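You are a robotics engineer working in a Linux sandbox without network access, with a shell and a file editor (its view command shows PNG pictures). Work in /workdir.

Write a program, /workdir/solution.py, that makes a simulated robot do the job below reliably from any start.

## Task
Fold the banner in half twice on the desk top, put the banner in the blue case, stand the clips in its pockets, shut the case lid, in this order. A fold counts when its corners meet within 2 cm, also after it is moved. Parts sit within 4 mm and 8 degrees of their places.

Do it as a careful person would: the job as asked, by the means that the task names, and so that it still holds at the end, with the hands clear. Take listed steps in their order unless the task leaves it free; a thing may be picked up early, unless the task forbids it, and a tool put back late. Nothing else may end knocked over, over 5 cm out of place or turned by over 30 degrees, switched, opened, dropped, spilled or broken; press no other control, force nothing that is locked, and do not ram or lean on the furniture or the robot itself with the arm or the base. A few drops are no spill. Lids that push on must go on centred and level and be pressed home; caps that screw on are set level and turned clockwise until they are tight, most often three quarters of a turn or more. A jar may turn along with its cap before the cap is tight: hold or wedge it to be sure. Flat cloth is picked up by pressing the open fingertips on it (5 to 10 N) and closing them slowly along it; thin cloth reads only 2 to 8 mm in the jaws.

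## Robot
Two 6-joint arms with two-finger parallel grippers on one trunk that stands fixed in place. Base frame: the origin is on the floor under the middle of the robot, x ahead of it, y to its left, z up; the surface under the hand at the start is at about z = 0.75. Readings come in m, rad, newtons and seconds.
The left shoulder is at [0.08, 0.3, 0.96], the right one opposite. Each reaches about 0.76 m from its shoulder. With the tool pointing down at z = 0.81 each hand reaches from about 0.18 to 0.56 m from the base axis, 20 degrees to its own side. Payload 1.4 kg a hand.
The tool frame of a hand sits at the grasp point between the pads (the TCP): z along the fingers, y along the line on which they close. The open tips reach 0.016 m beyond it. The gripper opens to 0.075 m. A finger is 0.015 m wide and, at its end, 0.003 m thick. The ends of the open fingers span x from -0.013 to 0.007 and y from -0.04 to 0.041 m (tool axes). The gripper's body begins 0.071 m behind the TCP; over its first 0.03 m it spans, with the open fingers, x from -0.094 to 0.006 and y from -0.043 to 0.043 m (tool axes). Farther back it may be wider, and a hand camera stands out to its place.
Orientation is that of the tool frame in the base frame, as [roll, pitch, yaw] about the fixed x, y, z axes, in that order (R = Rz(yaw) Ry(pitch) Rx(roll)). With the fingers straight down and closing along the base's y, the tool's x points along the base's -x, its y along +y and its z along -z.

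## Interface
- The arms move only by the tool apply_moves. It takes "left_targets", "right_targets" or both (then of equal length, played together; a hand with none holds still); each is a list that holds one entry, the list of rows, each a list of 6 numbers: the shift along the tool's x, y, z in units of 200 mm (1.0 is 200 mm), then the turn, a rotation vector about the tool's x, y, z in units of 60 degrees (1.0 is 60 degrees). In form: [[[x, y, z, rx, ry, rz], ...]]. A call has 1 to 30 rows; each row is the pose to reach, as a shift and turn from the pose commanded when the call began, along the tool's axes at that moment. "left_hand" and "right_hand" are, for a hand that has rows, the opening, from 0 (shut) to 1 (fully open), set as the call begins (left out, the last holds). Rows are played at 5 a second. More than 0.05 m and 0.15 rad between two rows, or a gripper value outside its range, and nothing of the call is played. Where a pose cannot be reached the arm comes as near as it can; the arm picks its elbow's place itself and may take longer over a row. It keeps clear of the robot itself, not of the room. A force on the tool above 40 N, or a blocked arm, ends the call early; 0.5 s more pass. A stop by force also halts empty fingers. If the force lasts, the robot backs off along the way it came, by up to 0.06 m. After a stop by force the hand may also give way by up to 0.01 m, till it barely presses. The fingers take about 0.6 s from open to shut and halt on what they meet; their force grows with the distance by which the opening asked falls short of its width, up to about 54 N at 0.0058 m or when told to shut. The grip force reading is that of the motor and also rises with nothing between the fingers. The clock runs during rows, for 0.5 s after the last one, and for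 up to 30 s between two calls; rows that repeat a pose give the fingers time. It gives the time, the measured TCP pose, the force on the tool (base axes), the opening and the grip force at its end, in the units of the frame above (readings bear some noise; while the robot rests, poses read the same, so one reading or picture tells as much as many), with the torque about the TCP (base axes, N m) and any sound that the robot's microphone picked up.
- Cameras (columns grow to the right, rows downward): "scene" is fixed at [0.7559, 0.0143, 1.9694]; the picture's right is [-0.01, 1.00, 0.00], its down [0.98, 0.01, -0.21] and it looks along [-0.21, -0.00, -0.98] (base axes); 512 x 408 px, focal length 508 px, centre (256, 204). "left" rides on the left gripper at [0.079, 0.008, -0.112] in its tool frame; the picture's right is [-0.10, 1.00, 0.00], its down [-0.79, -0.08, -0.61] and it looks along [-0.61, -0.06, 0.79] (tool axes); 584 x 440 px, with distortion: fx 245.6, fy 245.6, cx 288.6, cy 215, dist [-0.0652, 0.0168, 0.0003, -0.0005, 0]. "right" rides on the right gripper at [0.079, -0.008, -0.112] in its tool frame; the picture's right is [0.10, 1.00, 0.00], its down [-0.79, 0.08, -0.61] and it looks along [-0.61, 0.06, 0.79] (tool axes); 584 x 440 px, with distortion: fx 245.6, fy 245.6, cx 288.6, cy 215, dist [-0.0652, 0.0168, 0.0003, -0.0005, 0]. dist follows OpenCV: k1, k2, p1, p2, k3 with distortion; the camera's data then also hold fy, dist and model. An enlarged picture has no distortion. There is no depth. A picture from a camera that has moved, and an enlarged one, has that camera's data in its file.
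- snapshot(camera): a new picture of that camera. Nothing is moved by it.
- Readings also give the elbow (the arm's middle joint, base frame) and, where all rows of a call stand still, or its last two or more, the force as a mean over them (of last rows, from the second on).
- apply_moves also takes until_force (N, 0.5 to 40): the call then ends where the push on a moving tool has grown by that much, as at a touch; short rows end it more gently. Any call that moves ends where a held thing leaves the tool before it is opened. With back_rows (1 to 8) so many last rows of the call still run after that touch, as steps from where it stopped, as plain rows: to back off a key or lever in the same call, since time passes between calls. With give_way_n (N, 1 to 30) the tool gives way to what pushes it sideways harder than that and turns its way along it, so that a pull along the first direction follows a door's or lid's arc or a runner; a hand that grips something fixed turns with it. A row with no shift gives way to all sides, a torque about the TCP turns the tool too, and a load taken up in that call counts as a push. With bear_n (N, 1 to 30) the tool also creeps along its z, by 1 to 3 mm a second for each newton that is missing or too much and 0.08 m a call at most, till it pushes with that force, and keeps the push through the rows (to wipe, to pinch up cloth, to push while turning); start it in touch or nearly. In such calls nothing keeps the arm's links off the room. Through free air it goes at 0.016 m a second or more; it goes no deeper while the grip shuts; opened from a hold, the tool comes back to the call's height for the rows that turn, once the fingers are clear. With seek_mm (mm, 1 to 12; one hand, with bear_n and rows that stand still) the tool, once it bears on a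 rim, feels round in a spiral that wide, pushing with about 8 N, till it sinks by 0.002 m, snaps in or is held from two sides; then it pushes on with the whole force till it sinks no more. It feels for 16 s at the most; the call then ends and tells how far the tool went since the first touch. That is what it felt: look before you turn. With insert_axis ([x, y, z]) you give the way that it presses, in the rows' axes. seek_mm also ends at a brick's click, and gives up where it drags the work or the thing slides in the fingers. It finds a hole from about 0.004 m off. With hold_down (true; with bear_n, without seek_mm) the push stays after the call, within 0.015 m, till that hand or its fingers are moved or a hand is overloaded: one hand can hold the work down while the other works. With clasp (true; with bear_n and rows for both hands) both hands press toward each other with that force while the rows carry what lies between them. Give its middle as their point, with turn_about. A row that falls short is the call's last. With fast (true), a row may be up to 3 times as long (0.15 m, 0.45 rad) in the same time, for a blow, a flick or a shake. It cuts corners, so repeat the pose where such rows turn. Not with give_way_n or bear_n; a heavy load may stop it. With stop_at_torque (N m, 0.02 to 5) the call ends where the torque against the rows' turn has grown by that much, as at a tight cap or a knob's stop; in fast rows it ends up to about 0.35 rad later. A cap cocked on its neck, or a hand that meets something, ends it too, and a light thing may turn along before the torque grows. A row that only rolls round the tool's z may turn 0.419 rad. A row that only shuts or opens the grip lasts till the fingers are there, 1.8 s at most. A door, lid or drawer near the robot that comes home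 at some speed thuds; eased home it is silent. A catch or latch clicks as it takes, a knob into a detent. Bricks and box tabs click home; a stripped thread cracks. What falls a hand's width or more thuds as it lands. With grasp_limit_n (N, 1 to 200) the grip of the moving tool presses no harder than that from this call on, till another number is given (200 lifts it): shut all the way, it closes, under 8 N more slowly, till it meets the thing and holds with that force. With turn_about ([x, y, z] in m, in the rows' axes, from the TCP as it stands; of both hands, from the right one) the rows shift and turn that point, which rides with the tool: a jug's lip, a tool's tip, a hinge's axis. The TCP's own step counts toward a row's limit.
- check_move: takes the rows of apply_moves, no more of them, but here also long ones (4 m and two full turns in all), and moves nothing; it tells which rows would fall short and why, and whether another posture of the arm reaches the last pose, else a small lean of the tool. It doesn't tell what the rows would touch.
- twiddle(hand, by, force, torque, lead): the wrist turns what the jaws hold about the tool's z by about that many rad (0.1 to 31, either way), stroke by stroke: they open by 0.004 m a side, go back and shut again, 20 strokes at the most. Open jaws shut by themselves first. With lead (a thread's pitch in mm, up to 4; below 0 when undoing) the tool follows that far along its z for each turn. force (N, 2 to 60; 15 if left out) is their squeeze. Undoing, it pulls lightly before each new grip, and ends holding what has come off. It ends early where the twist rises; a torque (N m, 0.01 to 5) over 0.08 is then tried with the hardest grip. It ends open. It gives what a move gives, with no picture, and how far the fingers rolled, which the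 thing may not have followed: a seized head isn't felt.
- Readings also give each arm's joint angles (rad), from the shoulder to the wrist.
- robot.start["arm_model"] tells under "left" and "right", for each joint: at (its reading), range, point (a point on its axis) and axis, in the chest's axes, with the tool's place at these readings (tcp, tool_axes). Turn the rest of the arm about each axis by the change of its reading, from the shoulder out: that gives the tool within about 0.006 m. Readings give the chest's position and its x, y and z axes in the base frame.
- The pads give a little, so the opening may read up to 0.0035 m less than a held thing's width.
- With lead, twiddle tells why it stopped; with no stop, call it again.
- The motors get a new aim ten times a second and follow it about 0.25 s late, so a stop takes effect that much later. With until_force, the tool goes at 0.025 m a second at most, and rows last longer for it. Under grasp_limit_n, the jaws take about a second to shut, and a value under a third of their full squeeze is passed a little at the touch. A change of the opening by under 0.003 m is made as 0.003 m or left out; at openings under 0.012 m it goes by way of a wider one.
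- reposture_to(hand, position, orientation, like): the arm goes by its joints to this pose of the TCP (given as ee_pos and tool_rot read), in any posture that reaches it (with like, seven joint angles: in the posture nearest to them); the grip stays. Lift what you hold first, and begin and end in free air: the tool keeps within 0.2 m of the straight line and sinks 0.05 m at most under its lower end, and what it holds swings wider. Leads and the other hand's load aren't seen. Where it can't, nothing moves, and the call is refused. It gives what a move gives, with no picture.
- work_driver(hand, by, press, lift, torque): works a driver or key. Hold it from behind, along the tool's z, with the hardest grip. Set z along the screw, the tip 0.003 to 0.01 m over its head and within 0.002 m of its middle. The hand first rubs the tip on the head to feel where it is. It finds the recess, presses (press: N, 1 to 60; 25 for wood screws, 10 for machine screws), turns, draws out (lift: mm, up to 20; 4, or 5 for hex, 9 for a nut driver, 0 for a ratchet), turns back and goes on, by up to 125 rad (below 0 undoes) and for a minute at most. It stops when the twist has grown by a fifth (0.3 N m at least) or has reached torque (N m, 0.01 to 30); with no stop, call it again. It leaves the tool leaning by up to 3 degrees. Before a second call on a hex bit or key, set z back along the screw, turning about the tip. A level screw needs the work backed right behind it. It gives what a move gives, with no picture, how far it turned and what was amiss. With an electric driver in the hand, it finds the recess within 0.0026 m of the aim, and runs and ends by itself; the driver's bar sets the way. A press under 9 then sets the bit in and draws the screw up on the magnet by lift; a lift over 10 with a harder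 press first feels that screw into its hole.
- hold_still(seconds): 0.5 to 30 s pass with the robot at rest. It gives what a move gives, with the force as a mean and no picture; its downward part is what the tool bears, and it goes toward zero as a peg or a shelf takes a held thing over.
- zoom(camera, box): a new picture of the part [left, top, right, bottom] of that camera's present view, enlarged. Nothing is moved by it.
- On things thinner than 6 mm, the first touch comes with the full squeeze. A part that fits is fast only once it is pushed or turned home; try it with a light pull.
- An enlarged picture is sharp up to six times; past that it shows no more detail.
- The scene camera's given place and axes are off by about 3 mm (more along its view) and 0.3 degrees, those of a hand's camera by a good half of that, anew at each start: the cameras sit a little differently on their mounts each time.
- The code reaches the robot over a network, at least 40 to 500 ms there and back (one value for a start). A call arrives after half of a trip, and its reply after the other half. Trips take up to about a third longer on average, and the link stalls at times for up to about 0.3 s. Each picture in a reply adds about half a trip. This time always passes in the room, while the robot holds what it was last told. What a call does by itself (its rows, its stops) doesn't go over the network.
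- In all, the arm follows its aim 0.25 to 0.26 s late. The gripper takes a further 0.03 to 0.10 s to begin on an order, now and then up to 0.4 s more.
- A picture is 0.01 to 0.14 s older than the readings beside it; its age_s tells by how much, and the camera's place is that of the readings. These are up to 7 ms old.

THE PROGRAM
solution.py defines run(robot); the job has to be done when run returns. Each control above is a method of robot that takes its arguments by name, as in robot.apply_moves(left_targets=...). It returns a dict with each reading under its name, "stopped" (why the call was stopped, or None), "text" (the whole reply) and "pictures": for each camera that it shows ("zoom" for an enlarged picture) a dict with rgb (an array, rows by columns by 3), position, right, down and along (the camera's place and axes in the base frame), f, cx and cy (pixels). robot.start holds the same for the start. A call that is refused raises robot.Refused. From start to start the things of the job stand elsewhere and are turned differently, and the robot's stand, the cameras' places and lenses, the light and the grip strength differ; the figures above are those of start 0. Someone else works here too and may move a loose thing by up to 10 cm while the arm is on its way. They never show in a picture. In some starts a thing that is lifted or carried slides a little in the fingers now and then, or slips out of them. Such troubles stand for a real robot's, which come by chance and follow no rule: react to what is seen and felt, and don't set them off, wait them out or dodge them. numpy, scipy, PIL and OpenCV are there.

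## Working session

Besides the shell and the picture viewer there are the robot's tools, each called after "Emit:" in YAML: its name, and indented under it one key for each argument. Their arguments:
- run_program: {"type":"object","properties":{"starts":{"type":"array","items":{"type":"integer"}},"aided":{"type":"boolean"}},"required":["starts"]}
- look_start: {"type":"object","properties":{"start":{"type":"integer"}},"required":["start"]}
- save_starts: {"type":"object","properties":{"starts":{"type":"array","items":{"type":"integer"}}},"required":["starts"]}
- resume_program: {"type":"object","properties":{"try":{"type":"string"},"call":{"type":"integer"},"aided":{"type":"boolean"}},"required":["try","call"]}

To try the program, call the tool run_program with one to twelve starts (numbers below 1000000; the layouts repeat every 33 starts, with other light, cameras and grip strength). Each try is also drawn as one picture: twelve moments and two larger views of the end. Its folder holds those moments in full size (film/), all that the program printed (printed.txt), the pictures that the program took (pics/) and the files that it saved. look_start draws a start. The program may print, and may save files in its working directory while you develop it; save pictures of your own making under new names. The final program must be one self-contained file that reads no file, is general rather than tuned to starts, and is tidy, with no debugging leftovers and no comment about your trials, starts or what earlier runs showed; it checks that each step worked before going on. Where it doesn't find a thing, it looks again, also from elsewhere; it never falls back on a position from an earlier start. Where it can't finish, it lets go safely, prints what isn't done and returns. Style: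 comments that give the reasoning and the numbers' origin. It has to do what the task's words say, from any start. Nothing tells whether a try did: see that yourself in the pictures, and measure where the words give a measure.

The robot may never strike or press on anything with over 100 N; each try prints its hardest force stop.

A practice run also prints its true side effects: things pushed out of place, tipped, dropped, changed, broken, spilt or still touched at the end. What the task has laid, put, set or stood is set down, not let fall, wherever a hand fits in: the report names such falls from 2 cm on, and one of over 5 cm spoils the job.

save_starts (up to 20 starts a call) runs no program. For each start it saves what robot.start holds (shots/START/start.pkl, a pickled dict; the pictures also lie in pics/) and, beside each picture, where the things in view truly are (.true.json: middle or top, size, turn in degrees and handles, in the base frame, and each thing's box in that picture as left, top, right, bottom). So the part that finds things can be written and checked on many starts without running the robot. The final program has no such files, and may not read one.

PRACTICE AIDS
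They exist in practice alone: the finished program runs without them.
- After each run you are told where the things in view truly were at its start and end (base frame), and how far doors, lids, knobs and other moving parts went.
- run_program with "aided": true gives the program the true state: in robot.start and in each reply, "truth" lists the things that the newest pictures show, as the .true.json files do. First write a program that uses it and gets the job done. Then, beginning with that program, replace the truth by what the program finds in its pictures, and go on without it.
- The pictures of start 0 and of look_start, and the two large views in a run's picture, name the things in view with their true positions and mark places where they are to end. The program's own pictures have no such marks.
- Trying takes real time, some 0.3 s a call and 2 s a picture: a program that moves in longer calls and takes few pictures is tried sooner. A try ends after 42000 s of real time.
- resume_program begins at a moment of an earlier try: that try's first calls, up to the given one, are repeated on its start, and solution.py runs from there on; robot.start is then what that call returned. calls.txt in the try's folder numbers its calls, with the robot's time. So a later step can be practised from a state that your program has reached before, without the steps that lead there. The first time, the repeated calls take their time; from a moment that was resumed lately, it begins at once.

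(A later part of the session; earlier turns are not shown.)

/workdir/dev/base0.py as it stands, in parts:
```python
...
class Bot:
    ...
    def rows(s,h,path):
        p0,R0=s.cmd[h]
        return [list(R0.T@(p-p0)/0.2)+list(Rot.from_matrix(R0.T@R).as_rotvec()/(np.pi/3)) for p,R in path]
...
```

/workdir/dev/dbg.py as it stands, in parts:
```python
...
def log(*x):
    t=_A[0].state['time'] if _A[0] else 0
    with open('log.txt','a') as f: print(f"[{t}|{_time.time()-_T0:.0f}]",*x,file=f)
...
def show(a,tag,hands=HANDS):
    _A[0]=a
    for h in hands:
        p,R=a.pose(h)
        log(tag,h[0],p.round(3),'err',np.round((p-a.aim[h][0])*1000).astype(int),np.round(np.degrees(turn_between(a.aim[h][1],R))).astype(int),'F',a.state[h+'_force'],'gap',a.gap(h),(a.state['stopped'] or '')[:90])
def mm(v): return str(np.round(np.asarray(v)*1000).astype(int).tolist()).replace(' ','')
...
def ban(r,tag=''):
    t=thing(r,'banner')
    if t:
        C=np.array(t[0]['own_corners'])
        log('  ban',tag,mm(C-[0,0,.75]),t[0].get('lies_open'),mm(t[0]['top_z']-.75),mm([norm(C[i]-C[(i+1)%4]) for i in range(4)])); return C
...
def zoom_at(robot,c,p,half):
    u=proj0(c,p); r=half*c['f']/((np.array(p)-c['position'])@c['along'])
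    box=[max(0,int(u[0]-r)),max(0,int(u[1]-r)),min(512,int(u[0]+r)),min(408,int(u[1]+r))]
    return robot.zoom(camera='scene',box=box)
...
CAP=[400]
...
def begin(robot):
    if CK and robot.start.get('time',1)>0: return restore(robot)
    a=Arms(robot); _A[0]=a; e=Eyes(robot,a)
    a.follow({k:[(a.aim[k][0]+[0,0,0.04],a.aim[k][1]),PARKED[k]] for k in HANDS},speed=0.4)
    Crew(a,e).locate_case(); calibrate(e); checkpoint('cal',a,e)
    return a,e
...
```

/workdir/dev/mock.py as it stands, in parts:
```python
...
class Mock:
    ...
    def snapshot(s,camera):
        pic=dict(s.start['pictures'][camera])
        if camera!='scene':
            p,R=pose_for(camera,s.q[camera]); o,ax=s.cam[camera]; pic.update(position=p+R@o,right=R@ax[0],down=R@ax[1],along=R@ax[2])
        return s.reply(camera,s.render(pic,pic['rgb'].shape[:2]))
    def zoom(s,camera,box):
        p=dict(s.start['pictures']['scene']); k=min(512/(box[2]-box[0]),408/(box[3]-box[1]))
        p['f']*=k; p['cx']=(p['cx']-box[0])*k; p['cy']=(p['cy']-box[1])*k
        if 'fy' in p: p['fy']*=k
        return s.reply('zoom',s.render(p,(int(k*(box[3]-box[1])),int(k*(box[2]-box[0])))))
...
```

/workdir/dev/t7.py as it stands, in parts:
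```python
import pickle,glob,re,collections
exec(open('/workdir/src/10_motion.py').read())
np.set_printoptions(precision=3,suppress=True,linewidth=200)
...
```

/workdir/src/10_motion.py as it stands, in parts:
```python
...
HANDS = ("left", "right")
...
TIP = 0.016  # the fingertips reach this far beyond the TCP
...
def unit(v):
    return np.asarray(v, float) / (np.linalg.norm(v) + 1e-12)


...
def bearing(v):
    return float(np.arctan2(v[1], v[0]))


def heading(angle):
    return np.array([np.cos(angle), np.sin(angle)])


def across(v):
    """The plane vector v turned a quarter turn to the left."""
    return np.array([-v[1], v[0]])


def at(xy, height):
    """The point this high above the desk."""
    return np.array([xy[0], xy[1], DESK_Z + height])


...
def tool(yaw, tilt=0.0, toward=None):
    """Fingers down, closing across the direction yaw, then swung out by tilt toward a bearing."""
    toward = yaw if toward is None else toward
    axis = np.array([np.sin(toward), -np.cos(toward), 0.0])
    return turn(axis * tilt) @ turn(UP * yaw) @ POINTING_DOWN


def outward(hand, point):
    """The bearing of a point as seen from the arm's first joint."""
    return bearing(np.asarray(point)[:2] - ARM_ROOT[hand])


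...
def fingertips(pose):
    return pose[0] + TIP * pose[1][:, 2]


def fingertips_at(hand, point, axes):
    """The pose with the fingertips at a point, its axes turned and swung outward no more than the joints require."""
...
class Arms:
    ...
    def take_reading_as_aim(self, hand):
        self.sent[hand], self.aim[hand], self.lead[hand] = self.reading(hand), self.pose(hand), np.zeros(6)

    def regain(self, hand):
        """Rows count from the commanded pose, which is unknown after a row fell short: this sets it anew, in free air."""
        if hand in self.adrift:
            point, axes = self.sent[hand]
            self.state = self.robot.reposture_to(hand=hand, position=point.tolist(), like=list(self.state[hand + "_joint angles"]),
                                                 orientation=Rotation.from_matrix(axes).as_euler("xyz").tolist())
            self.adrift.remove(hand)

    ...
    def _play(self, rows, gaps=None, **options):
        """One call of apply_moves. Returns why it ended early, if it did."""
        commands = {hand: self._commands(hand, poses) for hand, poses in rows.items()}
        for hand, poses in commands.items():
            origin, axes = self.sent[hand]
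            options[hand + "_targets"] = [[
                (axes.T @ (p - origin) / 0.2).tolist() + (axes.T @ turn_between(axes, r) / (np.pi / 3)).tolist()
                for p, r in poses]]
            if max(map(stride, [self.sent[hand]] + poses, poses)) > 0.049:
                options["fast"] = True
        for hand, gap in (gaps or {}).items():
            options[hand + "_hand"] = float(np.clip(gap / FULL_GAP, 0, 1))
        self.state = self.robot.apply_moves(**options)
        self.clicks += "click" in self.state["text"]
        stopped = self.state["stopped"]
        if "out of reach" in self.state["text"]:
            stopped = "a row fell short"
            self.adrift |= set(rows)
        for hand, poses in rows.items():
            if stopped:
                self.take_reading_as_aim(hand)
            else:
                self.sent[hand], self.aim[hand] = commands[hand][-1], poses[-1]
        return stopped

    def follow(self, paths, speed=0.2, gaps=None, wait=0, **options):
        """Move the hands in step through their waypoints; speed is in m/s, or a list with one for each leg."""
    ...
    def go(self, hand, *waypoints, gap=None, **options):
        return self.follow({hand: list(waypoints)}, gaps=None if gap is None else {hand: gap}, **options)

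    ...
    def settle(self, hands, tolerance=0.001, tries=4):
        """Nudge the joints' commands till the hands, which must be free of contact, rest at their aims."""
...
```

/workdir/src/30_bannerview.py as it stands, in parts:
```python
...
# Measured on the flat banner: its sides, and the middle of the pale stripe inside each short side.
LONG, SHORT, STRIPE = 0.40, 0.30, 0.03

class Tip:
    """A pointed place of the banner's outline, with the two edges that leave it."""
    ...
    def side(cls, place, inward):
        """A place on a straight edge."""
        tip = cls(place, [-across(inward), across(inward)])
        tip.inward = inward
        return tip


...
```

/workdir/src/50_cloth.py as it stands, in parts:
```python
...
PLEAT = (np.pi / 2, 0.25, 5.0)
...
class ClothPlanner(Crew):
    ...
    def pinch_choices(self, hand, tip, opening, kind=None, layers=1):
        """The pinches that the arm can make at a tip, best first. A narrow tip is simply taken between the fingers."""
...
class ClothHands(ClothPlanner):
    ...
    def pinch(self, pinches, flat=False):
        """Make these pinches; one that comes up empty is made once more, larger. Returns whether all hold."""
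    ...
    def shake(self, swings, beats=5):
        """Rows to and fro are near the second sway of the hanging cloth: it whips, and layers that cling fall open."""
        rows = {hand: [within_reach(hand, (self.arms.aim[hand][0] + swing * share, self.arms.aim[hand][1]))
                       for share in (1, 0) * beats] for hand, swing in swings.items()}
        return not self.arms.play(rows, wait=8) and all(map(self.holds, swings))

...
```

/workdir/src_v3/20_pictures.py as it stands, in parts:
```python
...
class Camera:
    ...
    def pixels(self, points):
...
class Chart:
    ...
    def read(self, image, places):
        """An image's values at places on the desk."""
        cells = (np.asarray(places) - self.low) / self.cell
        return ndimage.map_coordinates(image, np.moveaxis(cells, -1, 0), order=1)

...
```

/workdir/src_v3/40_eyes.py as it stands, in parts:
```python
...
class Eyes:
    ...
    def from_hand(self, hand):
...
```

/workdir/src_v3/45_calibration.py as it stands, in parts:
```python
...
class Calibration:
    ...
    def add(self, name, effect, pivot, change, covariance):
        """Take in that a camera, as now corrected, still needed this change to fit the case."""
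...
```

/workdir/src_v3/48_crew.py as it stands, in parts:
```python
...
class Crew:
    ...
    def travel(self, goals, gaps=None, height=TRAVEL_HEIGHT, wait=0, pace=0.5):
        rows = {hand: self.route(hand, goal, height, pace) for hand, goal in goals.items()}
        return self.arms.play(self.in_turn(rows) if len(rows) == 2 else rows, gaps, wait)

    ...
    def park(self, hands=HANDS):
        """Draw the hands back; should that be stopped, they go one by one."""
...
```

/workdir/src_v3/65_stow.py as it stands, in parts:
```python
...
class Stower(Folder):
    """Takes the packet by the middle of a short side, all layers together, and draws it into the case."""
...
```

View /workdir/v/a.png

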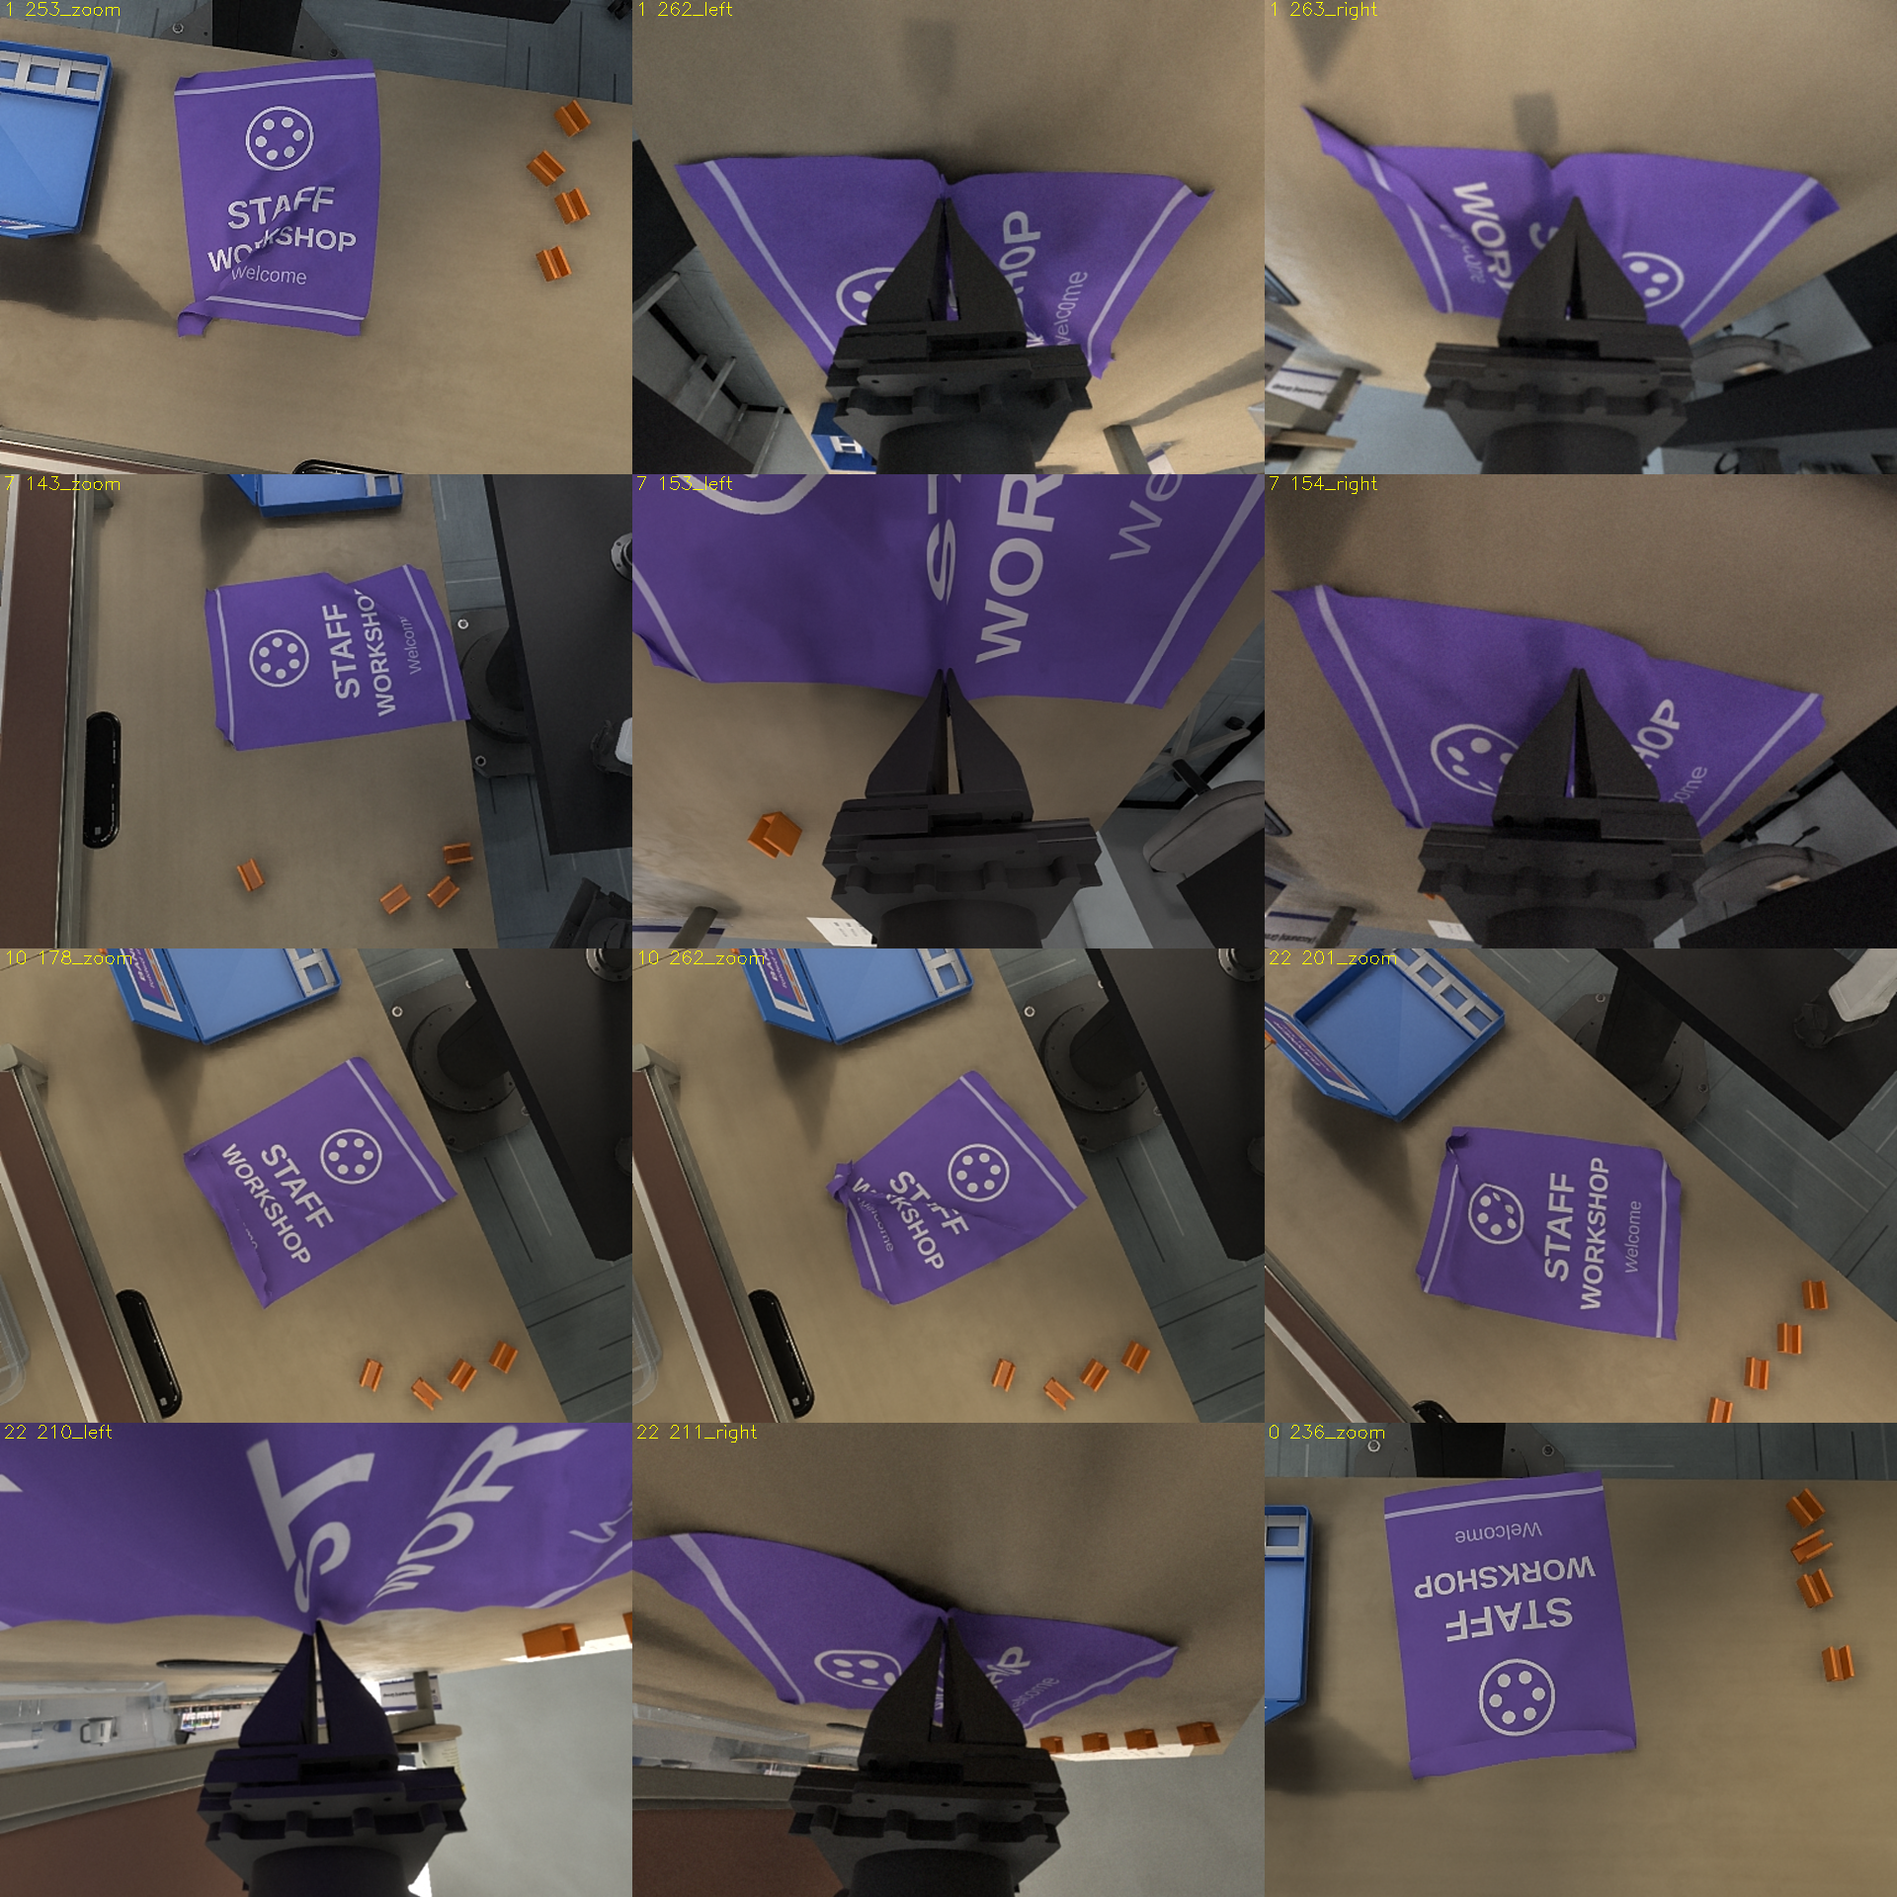

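```bash
cd /workdir && python3 - <<'E'
import re,glob,numpy as np,collections,json
D=collections.defaultdict(list)
for f in sorted(glob.glob('runs/0[012]*_start*/log.txt')):
    s=int(re.search(r'start(\d+)',f)[1])%33
    for l in open(f):
        m=re.search(r'(ban|shaken|laid|lifted).*\[(\d+),(\d+),(\d+),(\d+)\]\s*$',l)
        if m: D[s].append([int(m[i]) for i in range(2,6)]+[int(f[5:8])])
for s in sorted(D):
    A=np.array(D[s])
    if len(A)<10: continue
    o=''
    for k in (0,2):
        i=np.argsort(-A[:,k])[:8]; o+=' | '+' '.join(f'{A[j,k]}({A[j,4]})' for j in i)
    print(s,o)
E
```

```text
0  | 293(26) 281(20) 279(20) 277(26) 273(26) 272(26) 269(26) 268(16) | 290(20) 289(20) 289(26) 288(20) 287(26) 285(24) 284(24) 284(24)
1  | 285(25) 276(25) 276(25) 274(25) 274(25) 272(25) 272(26) 271(25) | 284(26) 282(25) 279(26) 278(26) 274(25) 269(25) 269(25) 268(26)
2  | 291(25) 291(25) 290(26) 286(16) 285(26) 267(20) 267(26) 266(25) | 287(20) 282(20) 274(26) 273(26) 273(26) 270(26) 259(20) 252(26)
3  | 291(26) 291(26) 289(26) 284(25) 280(24) 280(24) 279(25) 279(24) | 281(24) 275(24) 272(25) 266(24) 266(24) 265(24) 255(25) 248(20)
4  | 291(16) 286(26) 279(20) 278(16) 277(24) 274(20) 272(20) 253(20) | 291(20) 288(20) 286(24) 283(24) 277(16) 276(25) 274(20) 272(25)
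5  | 295(26) 294(26) 281(26) 280(26) 268(26) 260(26) 254(25) 237(25) | 279(25) 273(26) 268(26) 260(26) 258(25) 255(26) 253(24) 250(26)
6  | 283(25) 277(24) 276(25) 273(26) 273(26) 271(25) 268(25) 266(25) | 286(20) 274(26) 272(25) 272(20) 264(20) 259(25) 258(26) 256(20)
7  | 290(26) 275(26) 265(26) 248(16) 220(16) 185(16) 154(26) 141(26) | 278(26) 265(26) 262(26) 261(16) 236(26) 233(26) 228(16) 210(16)
8  | 250(16) 249(16) 243(16) 230(16) 194(16) 191(16) 189(16) 122(16) | 217(16) 173(16) 170(16) 164(16) 163(16) 163(16) 158(16) 130(16)
10  | 286(20) 285(25) 283(20) 282(24) 277(25) 272(25) 266(26) 266(26) | 291(20) 287(26) 286(24) 282(26) 282(26) 280(24) 277(26) 276(25)
11  | 286(26) 285(26) 277(26) 274(26) 271(26) 267(26) 267(26) 265(26) | 296(26) 295(26) 294(26) 291(26) 289(26) 285(26) 269(26) 263(26)
13  | 294(25) 272(20) 258(24) 250(25) 245(24) 245(25) 243(25) 226(16) | 274(25) 247(25) 241(25) 239(24) 239(25) 238(25) 227(24) 225(24)
15  | 279(16) 278(16) 278(16) 145(16) 134(16) 134(16) 133(16) 115(16) | 248(16) 217(16) 203(16) 199(16) 184(16) 184(16) 154(16) 54(16)
16  | 292(26) 292(26) 287(20) 282(26) 280(26) 277(25) 277(26) 274(26) | 285(24) 265(25) 256(25) 244(25) 236(24) 228(20) 217(24) 213(25)
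22  | 287(25) 282(25) 274(26) 267(26) 265(20) 262(20) 260(24) 260(26) | 280(24) 279(26) 278(25) 273(25) 265(25) 263(25) 261(24) 258(25)
24  | 279(20) 274(25) 271(20) 270(24) 269(25) 269(24) 266(24) 266(24) | 275(25) 274(25) 271(25) 257(25) 251(25) 240(25) 234(20) 233(25)
25  | 226(16) 213(16) 212(16) 203(16) 200(16) 199(16) 171(16) 161(16) | 224(16) 198(16) 179(16) 141(16) 140(16) 133(16) 119(16) 110(16)
30  | 252(16) 243(16) 233(16) 212(16) 200(16) 198(16) 132(16) 127(16) | 228(16) 212(16) 206(16) 205(16) 187(16) 184(16) 126(16) 105(16)
```

```bash
cd /workdir && cat dev/r.sh dev/b.sh; grep checkpoint runs/026_start7/log.txt runs/026_start5/log.txt runs/026_start10/log.txt; sed -n 141,146p runs/026_start7/calls.txt; cat src/45_calibration.py; sed -n 262,275p src/50_cloth.py
```

```text
#!/bin/bash
# r.sh eN ckfile... : build with embedded checkpoints
cd /workdir; E=$1; shift; cat src/*.py dev/dbg.py dev/$E.py > solution.py
python3 - "$@" <<'P'
import sys,base64,pickle
with open('solution.py','a') as f:
    for p in sys.argv[1:]:
        b=open(p,'rb').read(); c=pickle.loads(b); print(p,'call',c['n'],'t',c['t'])
        f.write(f"CK[{p!r}]={base64.b64encode(b)!r}\n")
P
python3 -m py_compile solution.py && echo built
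#!/bin/bash
cd /workdir; cat src/*.py dev/dbg.py dev/$1.py > solution.py; python3 -m py_compile solution.py && echo built
runs/026_start7/log.txt:[25.3|69] checkpoint cal 18
runs/026_start7/log.txt:[190.2|1182] checkpoint flat 120
runs/026_start7/log.txt:[263.8|1727] checkpoint fold1 156
runs/026_start5/log.txt:[27.1|76] checkpoint cal 18
runs/026_start5/log.txt:[191.0|1177] checkpoint flat 112
runs/026_start5/log.txt:[246.0|1597] checkpoint fold1 139
runs/026_start5/log.txt:[299.6|2031] checkpoint fold2 171
runs/026_start5/log.txt:[332.2|2387] checkpoint fold3 196
runs/026_start10/log.txt:[30.3|85] checkpoint cal 18
runs/026_start10/log.txt:[264.4|1860] checkpoint flat 149
runs/026_start10/log.txt:[407.6|3029] checkpoint flat 228
141 238.7 s apply_moves
142 239.0 s snapshot
143 243.0 s apply_moves
144 246.8 s apply_moves
145 248.7 s apply_moves
146 249.0 s snapshot
# ---------------------------------------------------------------------------------------------
# Calibration: the hands lie several degrees from where they read, almost wholly through zero errors
# of the joints. A few looks at the case from each hand tell these, and the cameras' own errors.
# ---------------------------------------------------------------------------------------------

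# Places of the TCP in the case's frame and the spots looked at: near ones first, all well above banner and clips.
VIEWPOINTS = {
    "right": [([-0.11, 0.0, 0.16], [-0.03, 0.0, 0.0]), ([-0.03, -0.12, 0.14], [-0.02, 0.0, 0.0]),
              ([-0.08, 0.27, 0.16], [-0.02, 0.0, 0.0])],
    "left": [([-0.12, 0.22, 0.17], [-0.02, 0.0, 0.0]), ([0.03, 0.3, 0.17], [0.0, 0.0, 0.0]),
             ([-0.12, 0.46, 0.2], [0.0, 0.0, 0.0])],
}


def looking_pose(hand, point, target):
    """A pose at the point whose camera has the target in the half of its picture that the fingers leave free."""
    way = target - point - UP * 0.11
    yaw = bearing(way)
    out = outward(hand, point)
    yaw = out + np.clip(wrap(yaw - out), -1.6, 1.6)
    tilt = max(0.0, np.arctan2(norm(way[:2]) + 0.08, -way[2]) - 0.35)
    return within_reach(hand, (point, tool(yaw, min(tilt, 0.8))))


class Calibration:
    """A linear least-squares estimate of the case's place, the scene camera's error and each arm's errors."""

    def __init__(self, eyes):
        self.eyes, self.case = eyes, eyes.case
        mount = [0.0017] * 3 + [0.003] * 3
        spread = np.concatenate([[0.03, 0.03, 0.05], [0.003] * 3 + [0.005] * 3, [0.035] * 6, mount, [0.035] * 6, mount])
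        self.normal, self.pull = np.diag(spread**-2.0), np.zeros(len(spread))
        self.slots = {"scene": slice(3, 9), "left": slice(9, 21), "right": slice(21, 33)}
        self.errors = np.zeros(len(spread))

    def add(self, name, effect, pivot, change, covariance):
        """Take in that a camera, as now corrected, still needed this change to fit the case."""
        rows = np.zeros((6, len(self.errors)))
        rows[:, self.slots[name]] = effect
        rows[:2, :2] = -np.eye(2)
        rows[:, 2] = -np.array([*across(pivot[:2] - self.case.place), 0, 0, 0, 1])
        weighted = rows.T @ np.linalg.inv(covariance)
        self.normal += weighted @ rows
        self.pull += weighted @ (change + rows @ self.errors)
        self.errors = np.linalg.solve(self.normal, self.pull)
        eyes = self.eyes
        eyes.case = Case(*self.case.place + self.errors[:2], self.case.yaw + self.errors[2])
        eyes.scene_error = self.errors[self.slots["scene"]]
        for hand in HANDS:
            zero_error, eyes.mount_error[hand] = self.errors[self.slots[hand]].reshape(2, 6)
            eyes.arms.set_zero_error(hand, zero_error)

    def add_scene(self):
        eyes = self.eyes
        camera = eyes.scene(eyes.case.point(box_corners([-0.15, -0.15, 0], [0.2, 0.15, 0.1])))
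        change, covariance, found = eyes.register(camera, camera.position, [0.02] * 6, (6, 3))
        log('cal scene', (change[:3]*1000).round(1), np.degrees(change[3:]).round(2), round(found, 2))
        if found > 0.4:
            self.add("scene", np.eye(6), camera.position, change, covariance)

    def add_view(self, hand, first):
        """Returns whether the case was made out."""
        eyes, arms = self.eyes, self.eyes.arms
        camera, (point, axes) = eyes.from_hand(hand), arms.pose(hand)
        # Before the first view is in, the picture may be thirty pixels off: several guesses are followed up.
        guesses = [np.zeros(6)]
        if first:
            guesses += [np.append(np.zeros(3), 0.06 * sign * axis) for axis in camera.axes.T for sign in (1, -1)]
        for guess in guesses:
            change, covariance, found = eyes.register(camera.moved(guess, point), point, [0.015] * 3 + [0.08] * 3,
                                                      (24, 14, 8, 4, 3) if first else (10, 6, 4, 3))
            log('cal', hand, (change[:3]*1000).round(1), np.degrees(change[3:]+guess[3:]).round(2), round(found, 2))
            if found > 0.6:
                effect = jacobian(hand, arms.joints(hand))
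                # Backlash, largest in the first joint, makes each posture a little different.
                play = effect @ np.diag(np.array([0.006, 0.003, 0.003, 0.003, 0.003, 0.003])**2) @ effect.T
                self.add(hand, np.hstack([effect, np.kron(np.eye(2), axes)]), point, change + guess, covariance + play)
                return True
        return False


def calibrate(eyes):
    arms = eyes.arms
    calibration = Calibration(eyes)
    calibration.add_scene()
    for hand in ("right", "left"):
        seen = 0
        for place, target in VIEWPOINTS[hand]:
            arms.go(hand, looking_pose(hand, eyes.case.point(place), eyes.case.point(target)), gap=0.0, speed=0.4, wait=1)
            seen += calibration.add_view(hand, seen == 0)
        arms.go(hand, PARKED[hand], speed=0.4)
            arms.play({hand: [within_reach(hand, (starts[hand][0] + shift, starts[hand][1]))] for hand, shift in shifts.items()},
                      dict.fromkeys(ways, share * opening), despite=("left the tool", "arm was blocked"))
        arms.follow({hand: [raised(arms.aim[hand], 0.05)] for hand in ways}, 0.1)

    def let_go(self):
        """Set down what the hands hold, in the middle of the free desk if it hangs from them, and draw them back."""
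        arms = self.arms
        holding = [hand for hand in HANDS if self.holds(hand)]
        if any(fingertips(arms.pose(hand))[2] > DESK_Z + 0.045 for hand in holding):
            self.park([hand for hand in HANDS if hand not in holding])
            lane = Lane([max(self.edge + 0.1, 0.32), self.case.place[1] + 0.38], 0.0)
            height = max(arms.aim[hand][0][2] for hand in holding) - DESK_Z
            grasp = Grasp(dict.fromkeys(HANDS, POINTING_DOWN), {hand: 0.11 * SIDE[hand] for hand in HANDS}, height)
            path = [grasp.poses(lane, 0.12 * (1 - share), share * height + 0.015) for share in (0.8, 0.4, 0)]
```

```bash
cd /workdir && python3 - <<'E'
import re
p='src/10_motion.py'; s=open(p).read()
s=s.replace('''            stopped = "a row fell short"
            self.adrift |= set(rows)
        for hand, poses in rows.items():
            if stopped:
                self.take_reading_as_aim(hand)
            else:
                self.sent[hand], self.aim[hand] = commands[hand][-1], poses[-1]
        return stopped
''','''            stopped = "a row fell short"
        for hand in HANDS if stopped else ():
            # A stop also makes an idle hand's present place its command.
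            self.take_reading_as_aim(hand)
            self.adrift.add(hand)
        for hand in () if stopped else rows:
            self.sent[hand], self.aim[hand] = commands[hand][-1], rows[hand][-1]
        return stopped
''')
s=s.replace('which is unknown after a row fell short:','which is only roughly known after a stop:')
open(p,'w').write(s)
p='src/30_bannerview.py'; s=open(p).read()
s=s.replace('LONG, SHORT, STRIPE = 0.40, 0.30, 0.03','LONG, SHORT, STRIPE = 0.42, 0.297, 0.031')
open(p,'w').write(s)
E
cat > dev/e21.py <<'E'
def closeup(c,hand,p,yaw,tilt,r=70):
    a,e=c.arms,c.eyes
    tips=at(np.array(p[:2])-0.035*heading(yaw),0.04)
    pose=fingertips_at(hand,tips,tool(yaw,tilt))
    c.travel({hand:pose},{hand:0.075},0.09,wait=1)
    u=e.from_hand(hand).pixels(np.array(p)); u=np.clip(u,r,[584-r,440-r])
    e.robot.zoom(camera=hand,box=[int(u[0]-r),int(u[1]-r),int(u[0]+r),int(u[1]+r)])
def T(c,tag):
    c.eyes.robot.snapshot(camera='scene'); return ban(c.eyes.robot.last,tag)
def main(robot):
    a,e=begin(robot); CAP[0]=robot.start['time']+75; c=Stower(a,e)
    for h in HANDS: a.adrift.add(h); a.regain(h)
    C=T(c,'start')
    for yaw,tilt in((0.0,0.0),(0.3,0.7),(1.6,0.6)): closeup(c,'right',C[1],yaw,tilt)
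    for yaw,tilt in((-0.2,0.5),(-1.5,0.5)): closeup(c,'left',C[3]+[0.01,0.01,0],yaw,tilt)
    # sweep the far ear open
    out=unit((C[3]-C[1])[:2]); o=outward('left',C[3])
    P=lambda d,z:fingertips_at('left',at(C[3][:2]+d*out,z),tool(o,0.5))
    c.travel({'left':P(-0.03,0.03)},{'left':0},0.08); a.go('left',P(-0.03,0.006),speed=0.05); a.settle(['left'],0.002,2); show(a,'sweep',['left'])
    for d in(0.0,0.015,0.03,0.05):
        a.go('left',P(d,0.006),speed=0.04); e.robot.snapshot(camera='left'); ban(robot.last,f'swept {d}')
    a.go('left',P(0.05,0.05),speed=0.1,wait=8); T(c,'after')
    closeup(c,'left',C[3]+[0.01,0.01,0],-0.2,0.5)
    # press on the near ear
    o=outward('right',C[1]); Q=lambda z:(at(C[1][:2]-0.008*out,z+TIP),tool(bearing(out)))
    c.travel({'right':Q(0.03)},{'right':0},0.08); a.go('right',Q(-0.02),speed=0.05); e.robot.snapshot(camera='right'); ban(robot.last,'pressed')
    a.go('right',Q(0.04),speed=0.1,wait=5); T(c,'after press')
    closeup(c,'right',C[1],0.3,0.7)
E
dev/r.sh e21 runs/026_start7/ck_flat.pkl
```

```text
runs/026_start7/ck_flat.pkl call 120 t 190.2
built
```

Emit:
resume_program:
  try: "026_start7"
  call: 120
  aided: true

```text
start 7: the program ran to its end; ended at 239 s after 43 calls; force stops 0; side effects: none; picture: runs/027_start7/film.png
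truly, at the start (base frame, m): banner middle [0.59, 0.12, 0.768], its own corners [[0.455, 0.172, 0.764], [0.521, 0.113, 0.752], [0.703, 0.124, 0.751], [0.7, 0.203, 0.751]], 29% lying open; desk top top [0.535, 0.01, 0.75], turned -90.0 degrees; banner case top [0.466, -0.315, 0.754], turned -90.0 degrees; orange banner clip middle [0.304, 0.394, 0.765], turned 3.0 degrees; orange banner clip middle [0.606, 0.417, 0.765], turned -67.0 degrees; orange banner clip middle [0.298, 0.315, 0.765], turned -77.0 degrees; orange banner clip middle [0.426, 0.386, 0.765], turned 152.0 degrees; case lid middle [0.601, -0.315, 0.924], turned to 105.0 degrees (shut 0.0, open 105.0); blue case middle [0.435, -0.315, 0.772], turned -90.0 degrees
truly, at the end (base frame, m): banner middle [0.46, 0.076, 0.752], its own corners [[0.241, 0.211, 0.751], [0.303, -0.057, 0.751], [0.663, -0.056, 0.765], [0.641, 0.208, 0.762]], 94% lying open; desk top top [0.535, 0.01, 0.75], turned -90.0 degrees; banner case top [0.466, -0.315, 0.754], turned -90.0 degrees; orange banner clip middle [0.293, 0.416, 0.765], turned 3.0 degrees; orange banner clip middle [0.606, 0.417, 0.765], turned -67.0 degrees; orange banner clip middle [0.322, 0.468, 0.765], turned 35.0 degrees; orange banner clip middle [0.395, 0.471, 0.765], turned -151.0 degrees; case lid middle [0.601, -0.315, 0.924], turned to 105.0 degrees (shut 0.0, open 105.0); right cable flap middle [0.842, 0.251, 0.752], turned to -0.0 degrees (shut 0.0, open 100.0); blue case middle [0.435, -0.315, 0.772], turned -90.0 degrees; table sign middle [0.939, 0.48, 0.804], turned 113.0 degrees
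truly, parts that move: case lid turns from 0 (shut) to 105 (open) degrees: 105 at the start, 105 to 105 on the way, 105 at the end; right cable flap turns from 0 (shut) to 100 (open) degrees: -0 at the start, -0 to -0 on the way, -0 at the end
```

```bash
cd /workdir; cat runs/027_start7/log.txt | cut -c1-200; python3 dev/ps.py 027_start7 4 480 0-999
```

```text
[0|944] restored 120 190.2 190.4
[192.4|950]   ban start [[241,211,1],[303,-57,1],[663,-56,15],[641,208,12]] 0.94 17 [275,360,265,400]
[195.3|963] TEXT 127 right hand out of reach, approached as far as the arm can: row 6 (row 6: the arm would meet the robot's body; short by 0.027 m and 0.035 rad)
[215.8|1011] sweep l [0.621 0.188 0.78 ] err [11 -3 10] [ 0 -2  0] F [-7.9, 2.0, 3.0] gap 0.0 
[217.3|1018]   ban swept 0.0 [[241,211,1],[303,-57,1],[663,-56,15],[641,208,12]] 0.94 17 [275,360,265,400]
[218.9|1022]   ban swept 0.015 [[241,211,1],[303,-57,1],[663,-56,15],[641,208,12]] 0.94 17 [275,360,265,400]
[220.4|1026]   ban swept 0.03 [[241,211,1],[303,-57,1],[663,-56,15],[641,208,12]] 0.94 17 [275,360,265,400]
[222.1|1031]   ban swept 0.05 [[241,211,1],[303,-57,1],[663,-56,15],[641,208,12]] 0.94 17 [275,360,265,400]
[225.4|1038]   ban after [[241,211,1],[303,-57,1],[663,-56,15],[641,208,12]] 0.94 17 [275,360,265,400]
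[232.8|1060]   ban pressed [[241,211,1],[303,-57,0],[663,-56,15],[641,208,12]] 0.94 17 [275,360,265,400]
[235.7|1072]   ban after press [[241,211,1],[303,-57,1],[663,-56,15],[641,208,12]] 0.94 17 [275,360,265,400]
23
```

View /workdir/v/a.png

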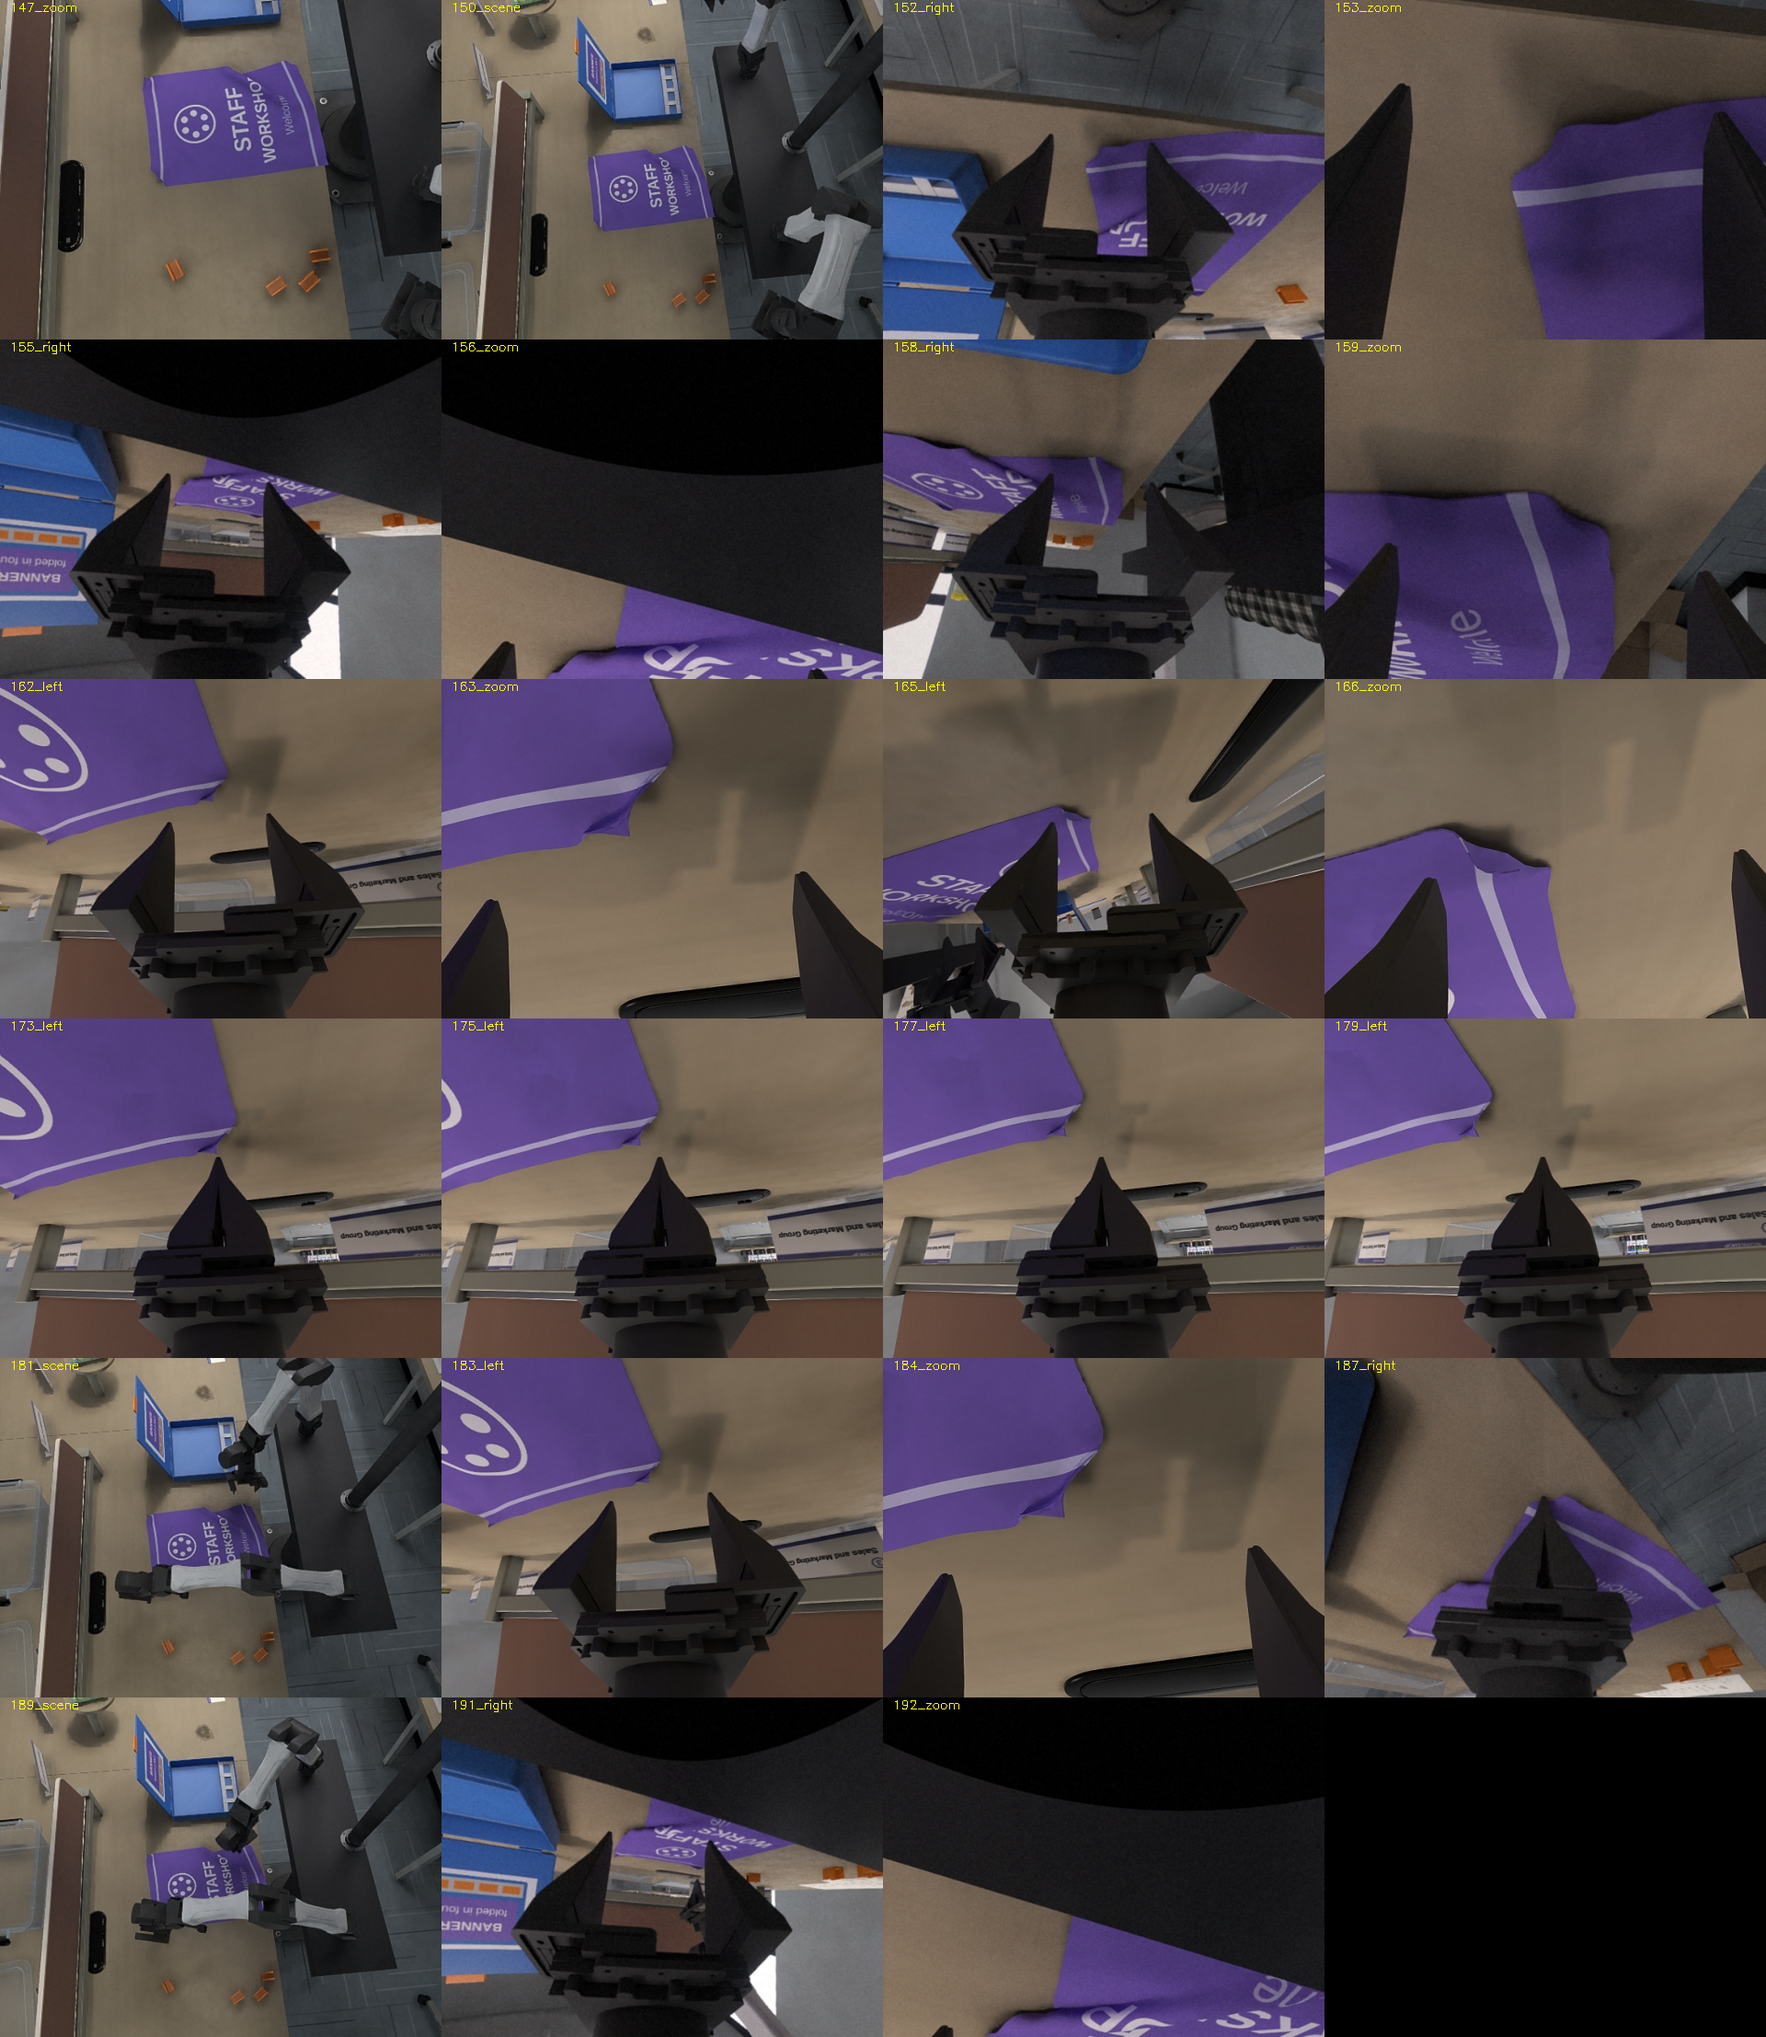

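```bash
cd /workdir && cat > dev/e21.py <<'E'
def zoomat(e,hand,p,r=60):
    u=e.from_hand(hand).pixels(np.array(p)); u=np.clip(u,r,[584-r,440-r])
    e.robot.zoom(camera=hand,box=[int(u[0]-r),int(u[1]-r),int(u[0]+r),int(u[1]+r)])
def closeup(c,hand,p,yaw,tilt,r=60):
    a,e=c.arms,c.eyes
    tips=at(np.array(p[:2])-0.035*heading(yaw),0.04)
    pose=fingertips_at(hand,tips,tool(yaw,tilt))
    c.travel({hand:pose},{hand:0.075},0.09,wait=1); zoomat(e,hand,p,r)
def T(c,tag):
    c.eyes.robot.snapshot(camera='scene'); return ban(c.eyes.robot.last,tag)
def main(robot):
    a,e=begin(robot); CAP[0]=robot.start['time']+90; c=Stower(a,e)
    for h in HANDS: a.adrift.add(h); a.regain(h)
    C=T(c,'start')
    # drag the whole banner nearer first? no: hold it and iron the far ear
    H=lambda z:fingertips_at('right',at([0.52,0.0],z),tool(0.6,0.3))
    out=unit(np.array([1.0,0.9])); o=outward('left',C[3])
    P=lambda d,z:fingertips_at('left',at(C[3][:2]+d*out,z),tool(o,0.6))
    c.travel({'left':P(-0.035,0.03),'right':H(0.03)},{'left':0,'right':0.05},0.08)
    a.follow({'left':[P(-0.035,-0.012)],'right':[H(-0.025)]},0.05); show(a,'down')
    for d in(-0.015,0.0,0.015,0.03,0.045,0.06):
        a.go('left',P(d,-0.008),speed=0.04); zoomat(e,'left',C[3],90); ban(robot.last,f'swept {d} '+mm(fingertips(a.pose('left'))))
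    a.go('left',P(0.06,0.05),speed=0.1,wait=5); T(c,'after')
    closeup(c,'left',C[3]+[0.01,0.01,0],-1.5,0.5)
    a.go('right',H(0.05),speed=0.1)
    # lift the near edge beside the ear
    al=unit((C[0]-C[1])[:2]); tip=Tip.side(C[1][:2]+0.05*al-0.018*across(-al),across(-al))
    p=c.pinch_choices('right',tip,0.04,PLEAT)[0]
    c.park(['left'])
    if c.pinch([p],flat=True):
        for z in(0.05,0.12):
            a.go('right',p.pose(z,(0.5*z,0),shut=1),speed=0.1,wait=5); e.robot.snapshot(camera='right'); C=ban(robot.last,f'lifted '+mm(fingertips(a.pose('right')))); zoomat(e,'right',C[1],90)
        c.shake({'right':np.array([0.1,0,0.05])}); e.robot.snapshot(camera='right'); C=ban(robot.last,'shaken'); zoomat(e,'right',C[1],90)
        zoom_at(robot,robot.start['pictures'].get('scene') or dict(position=e.overview.position,right=e.overview.axes[:,0],down=e.overview.axes[:,1],along=e.overview.axes[:,2],f=e.overview.focal[0],cx=e.overview.centre[0],cy=e.overview.centre[1]),C[1],0.1)
E
dev/r.sh e21 runs/026_start7/ck_flat.pkl
```

```text
runs/026_start7/ck_flat.pkl call 120 t 190.2
built
```

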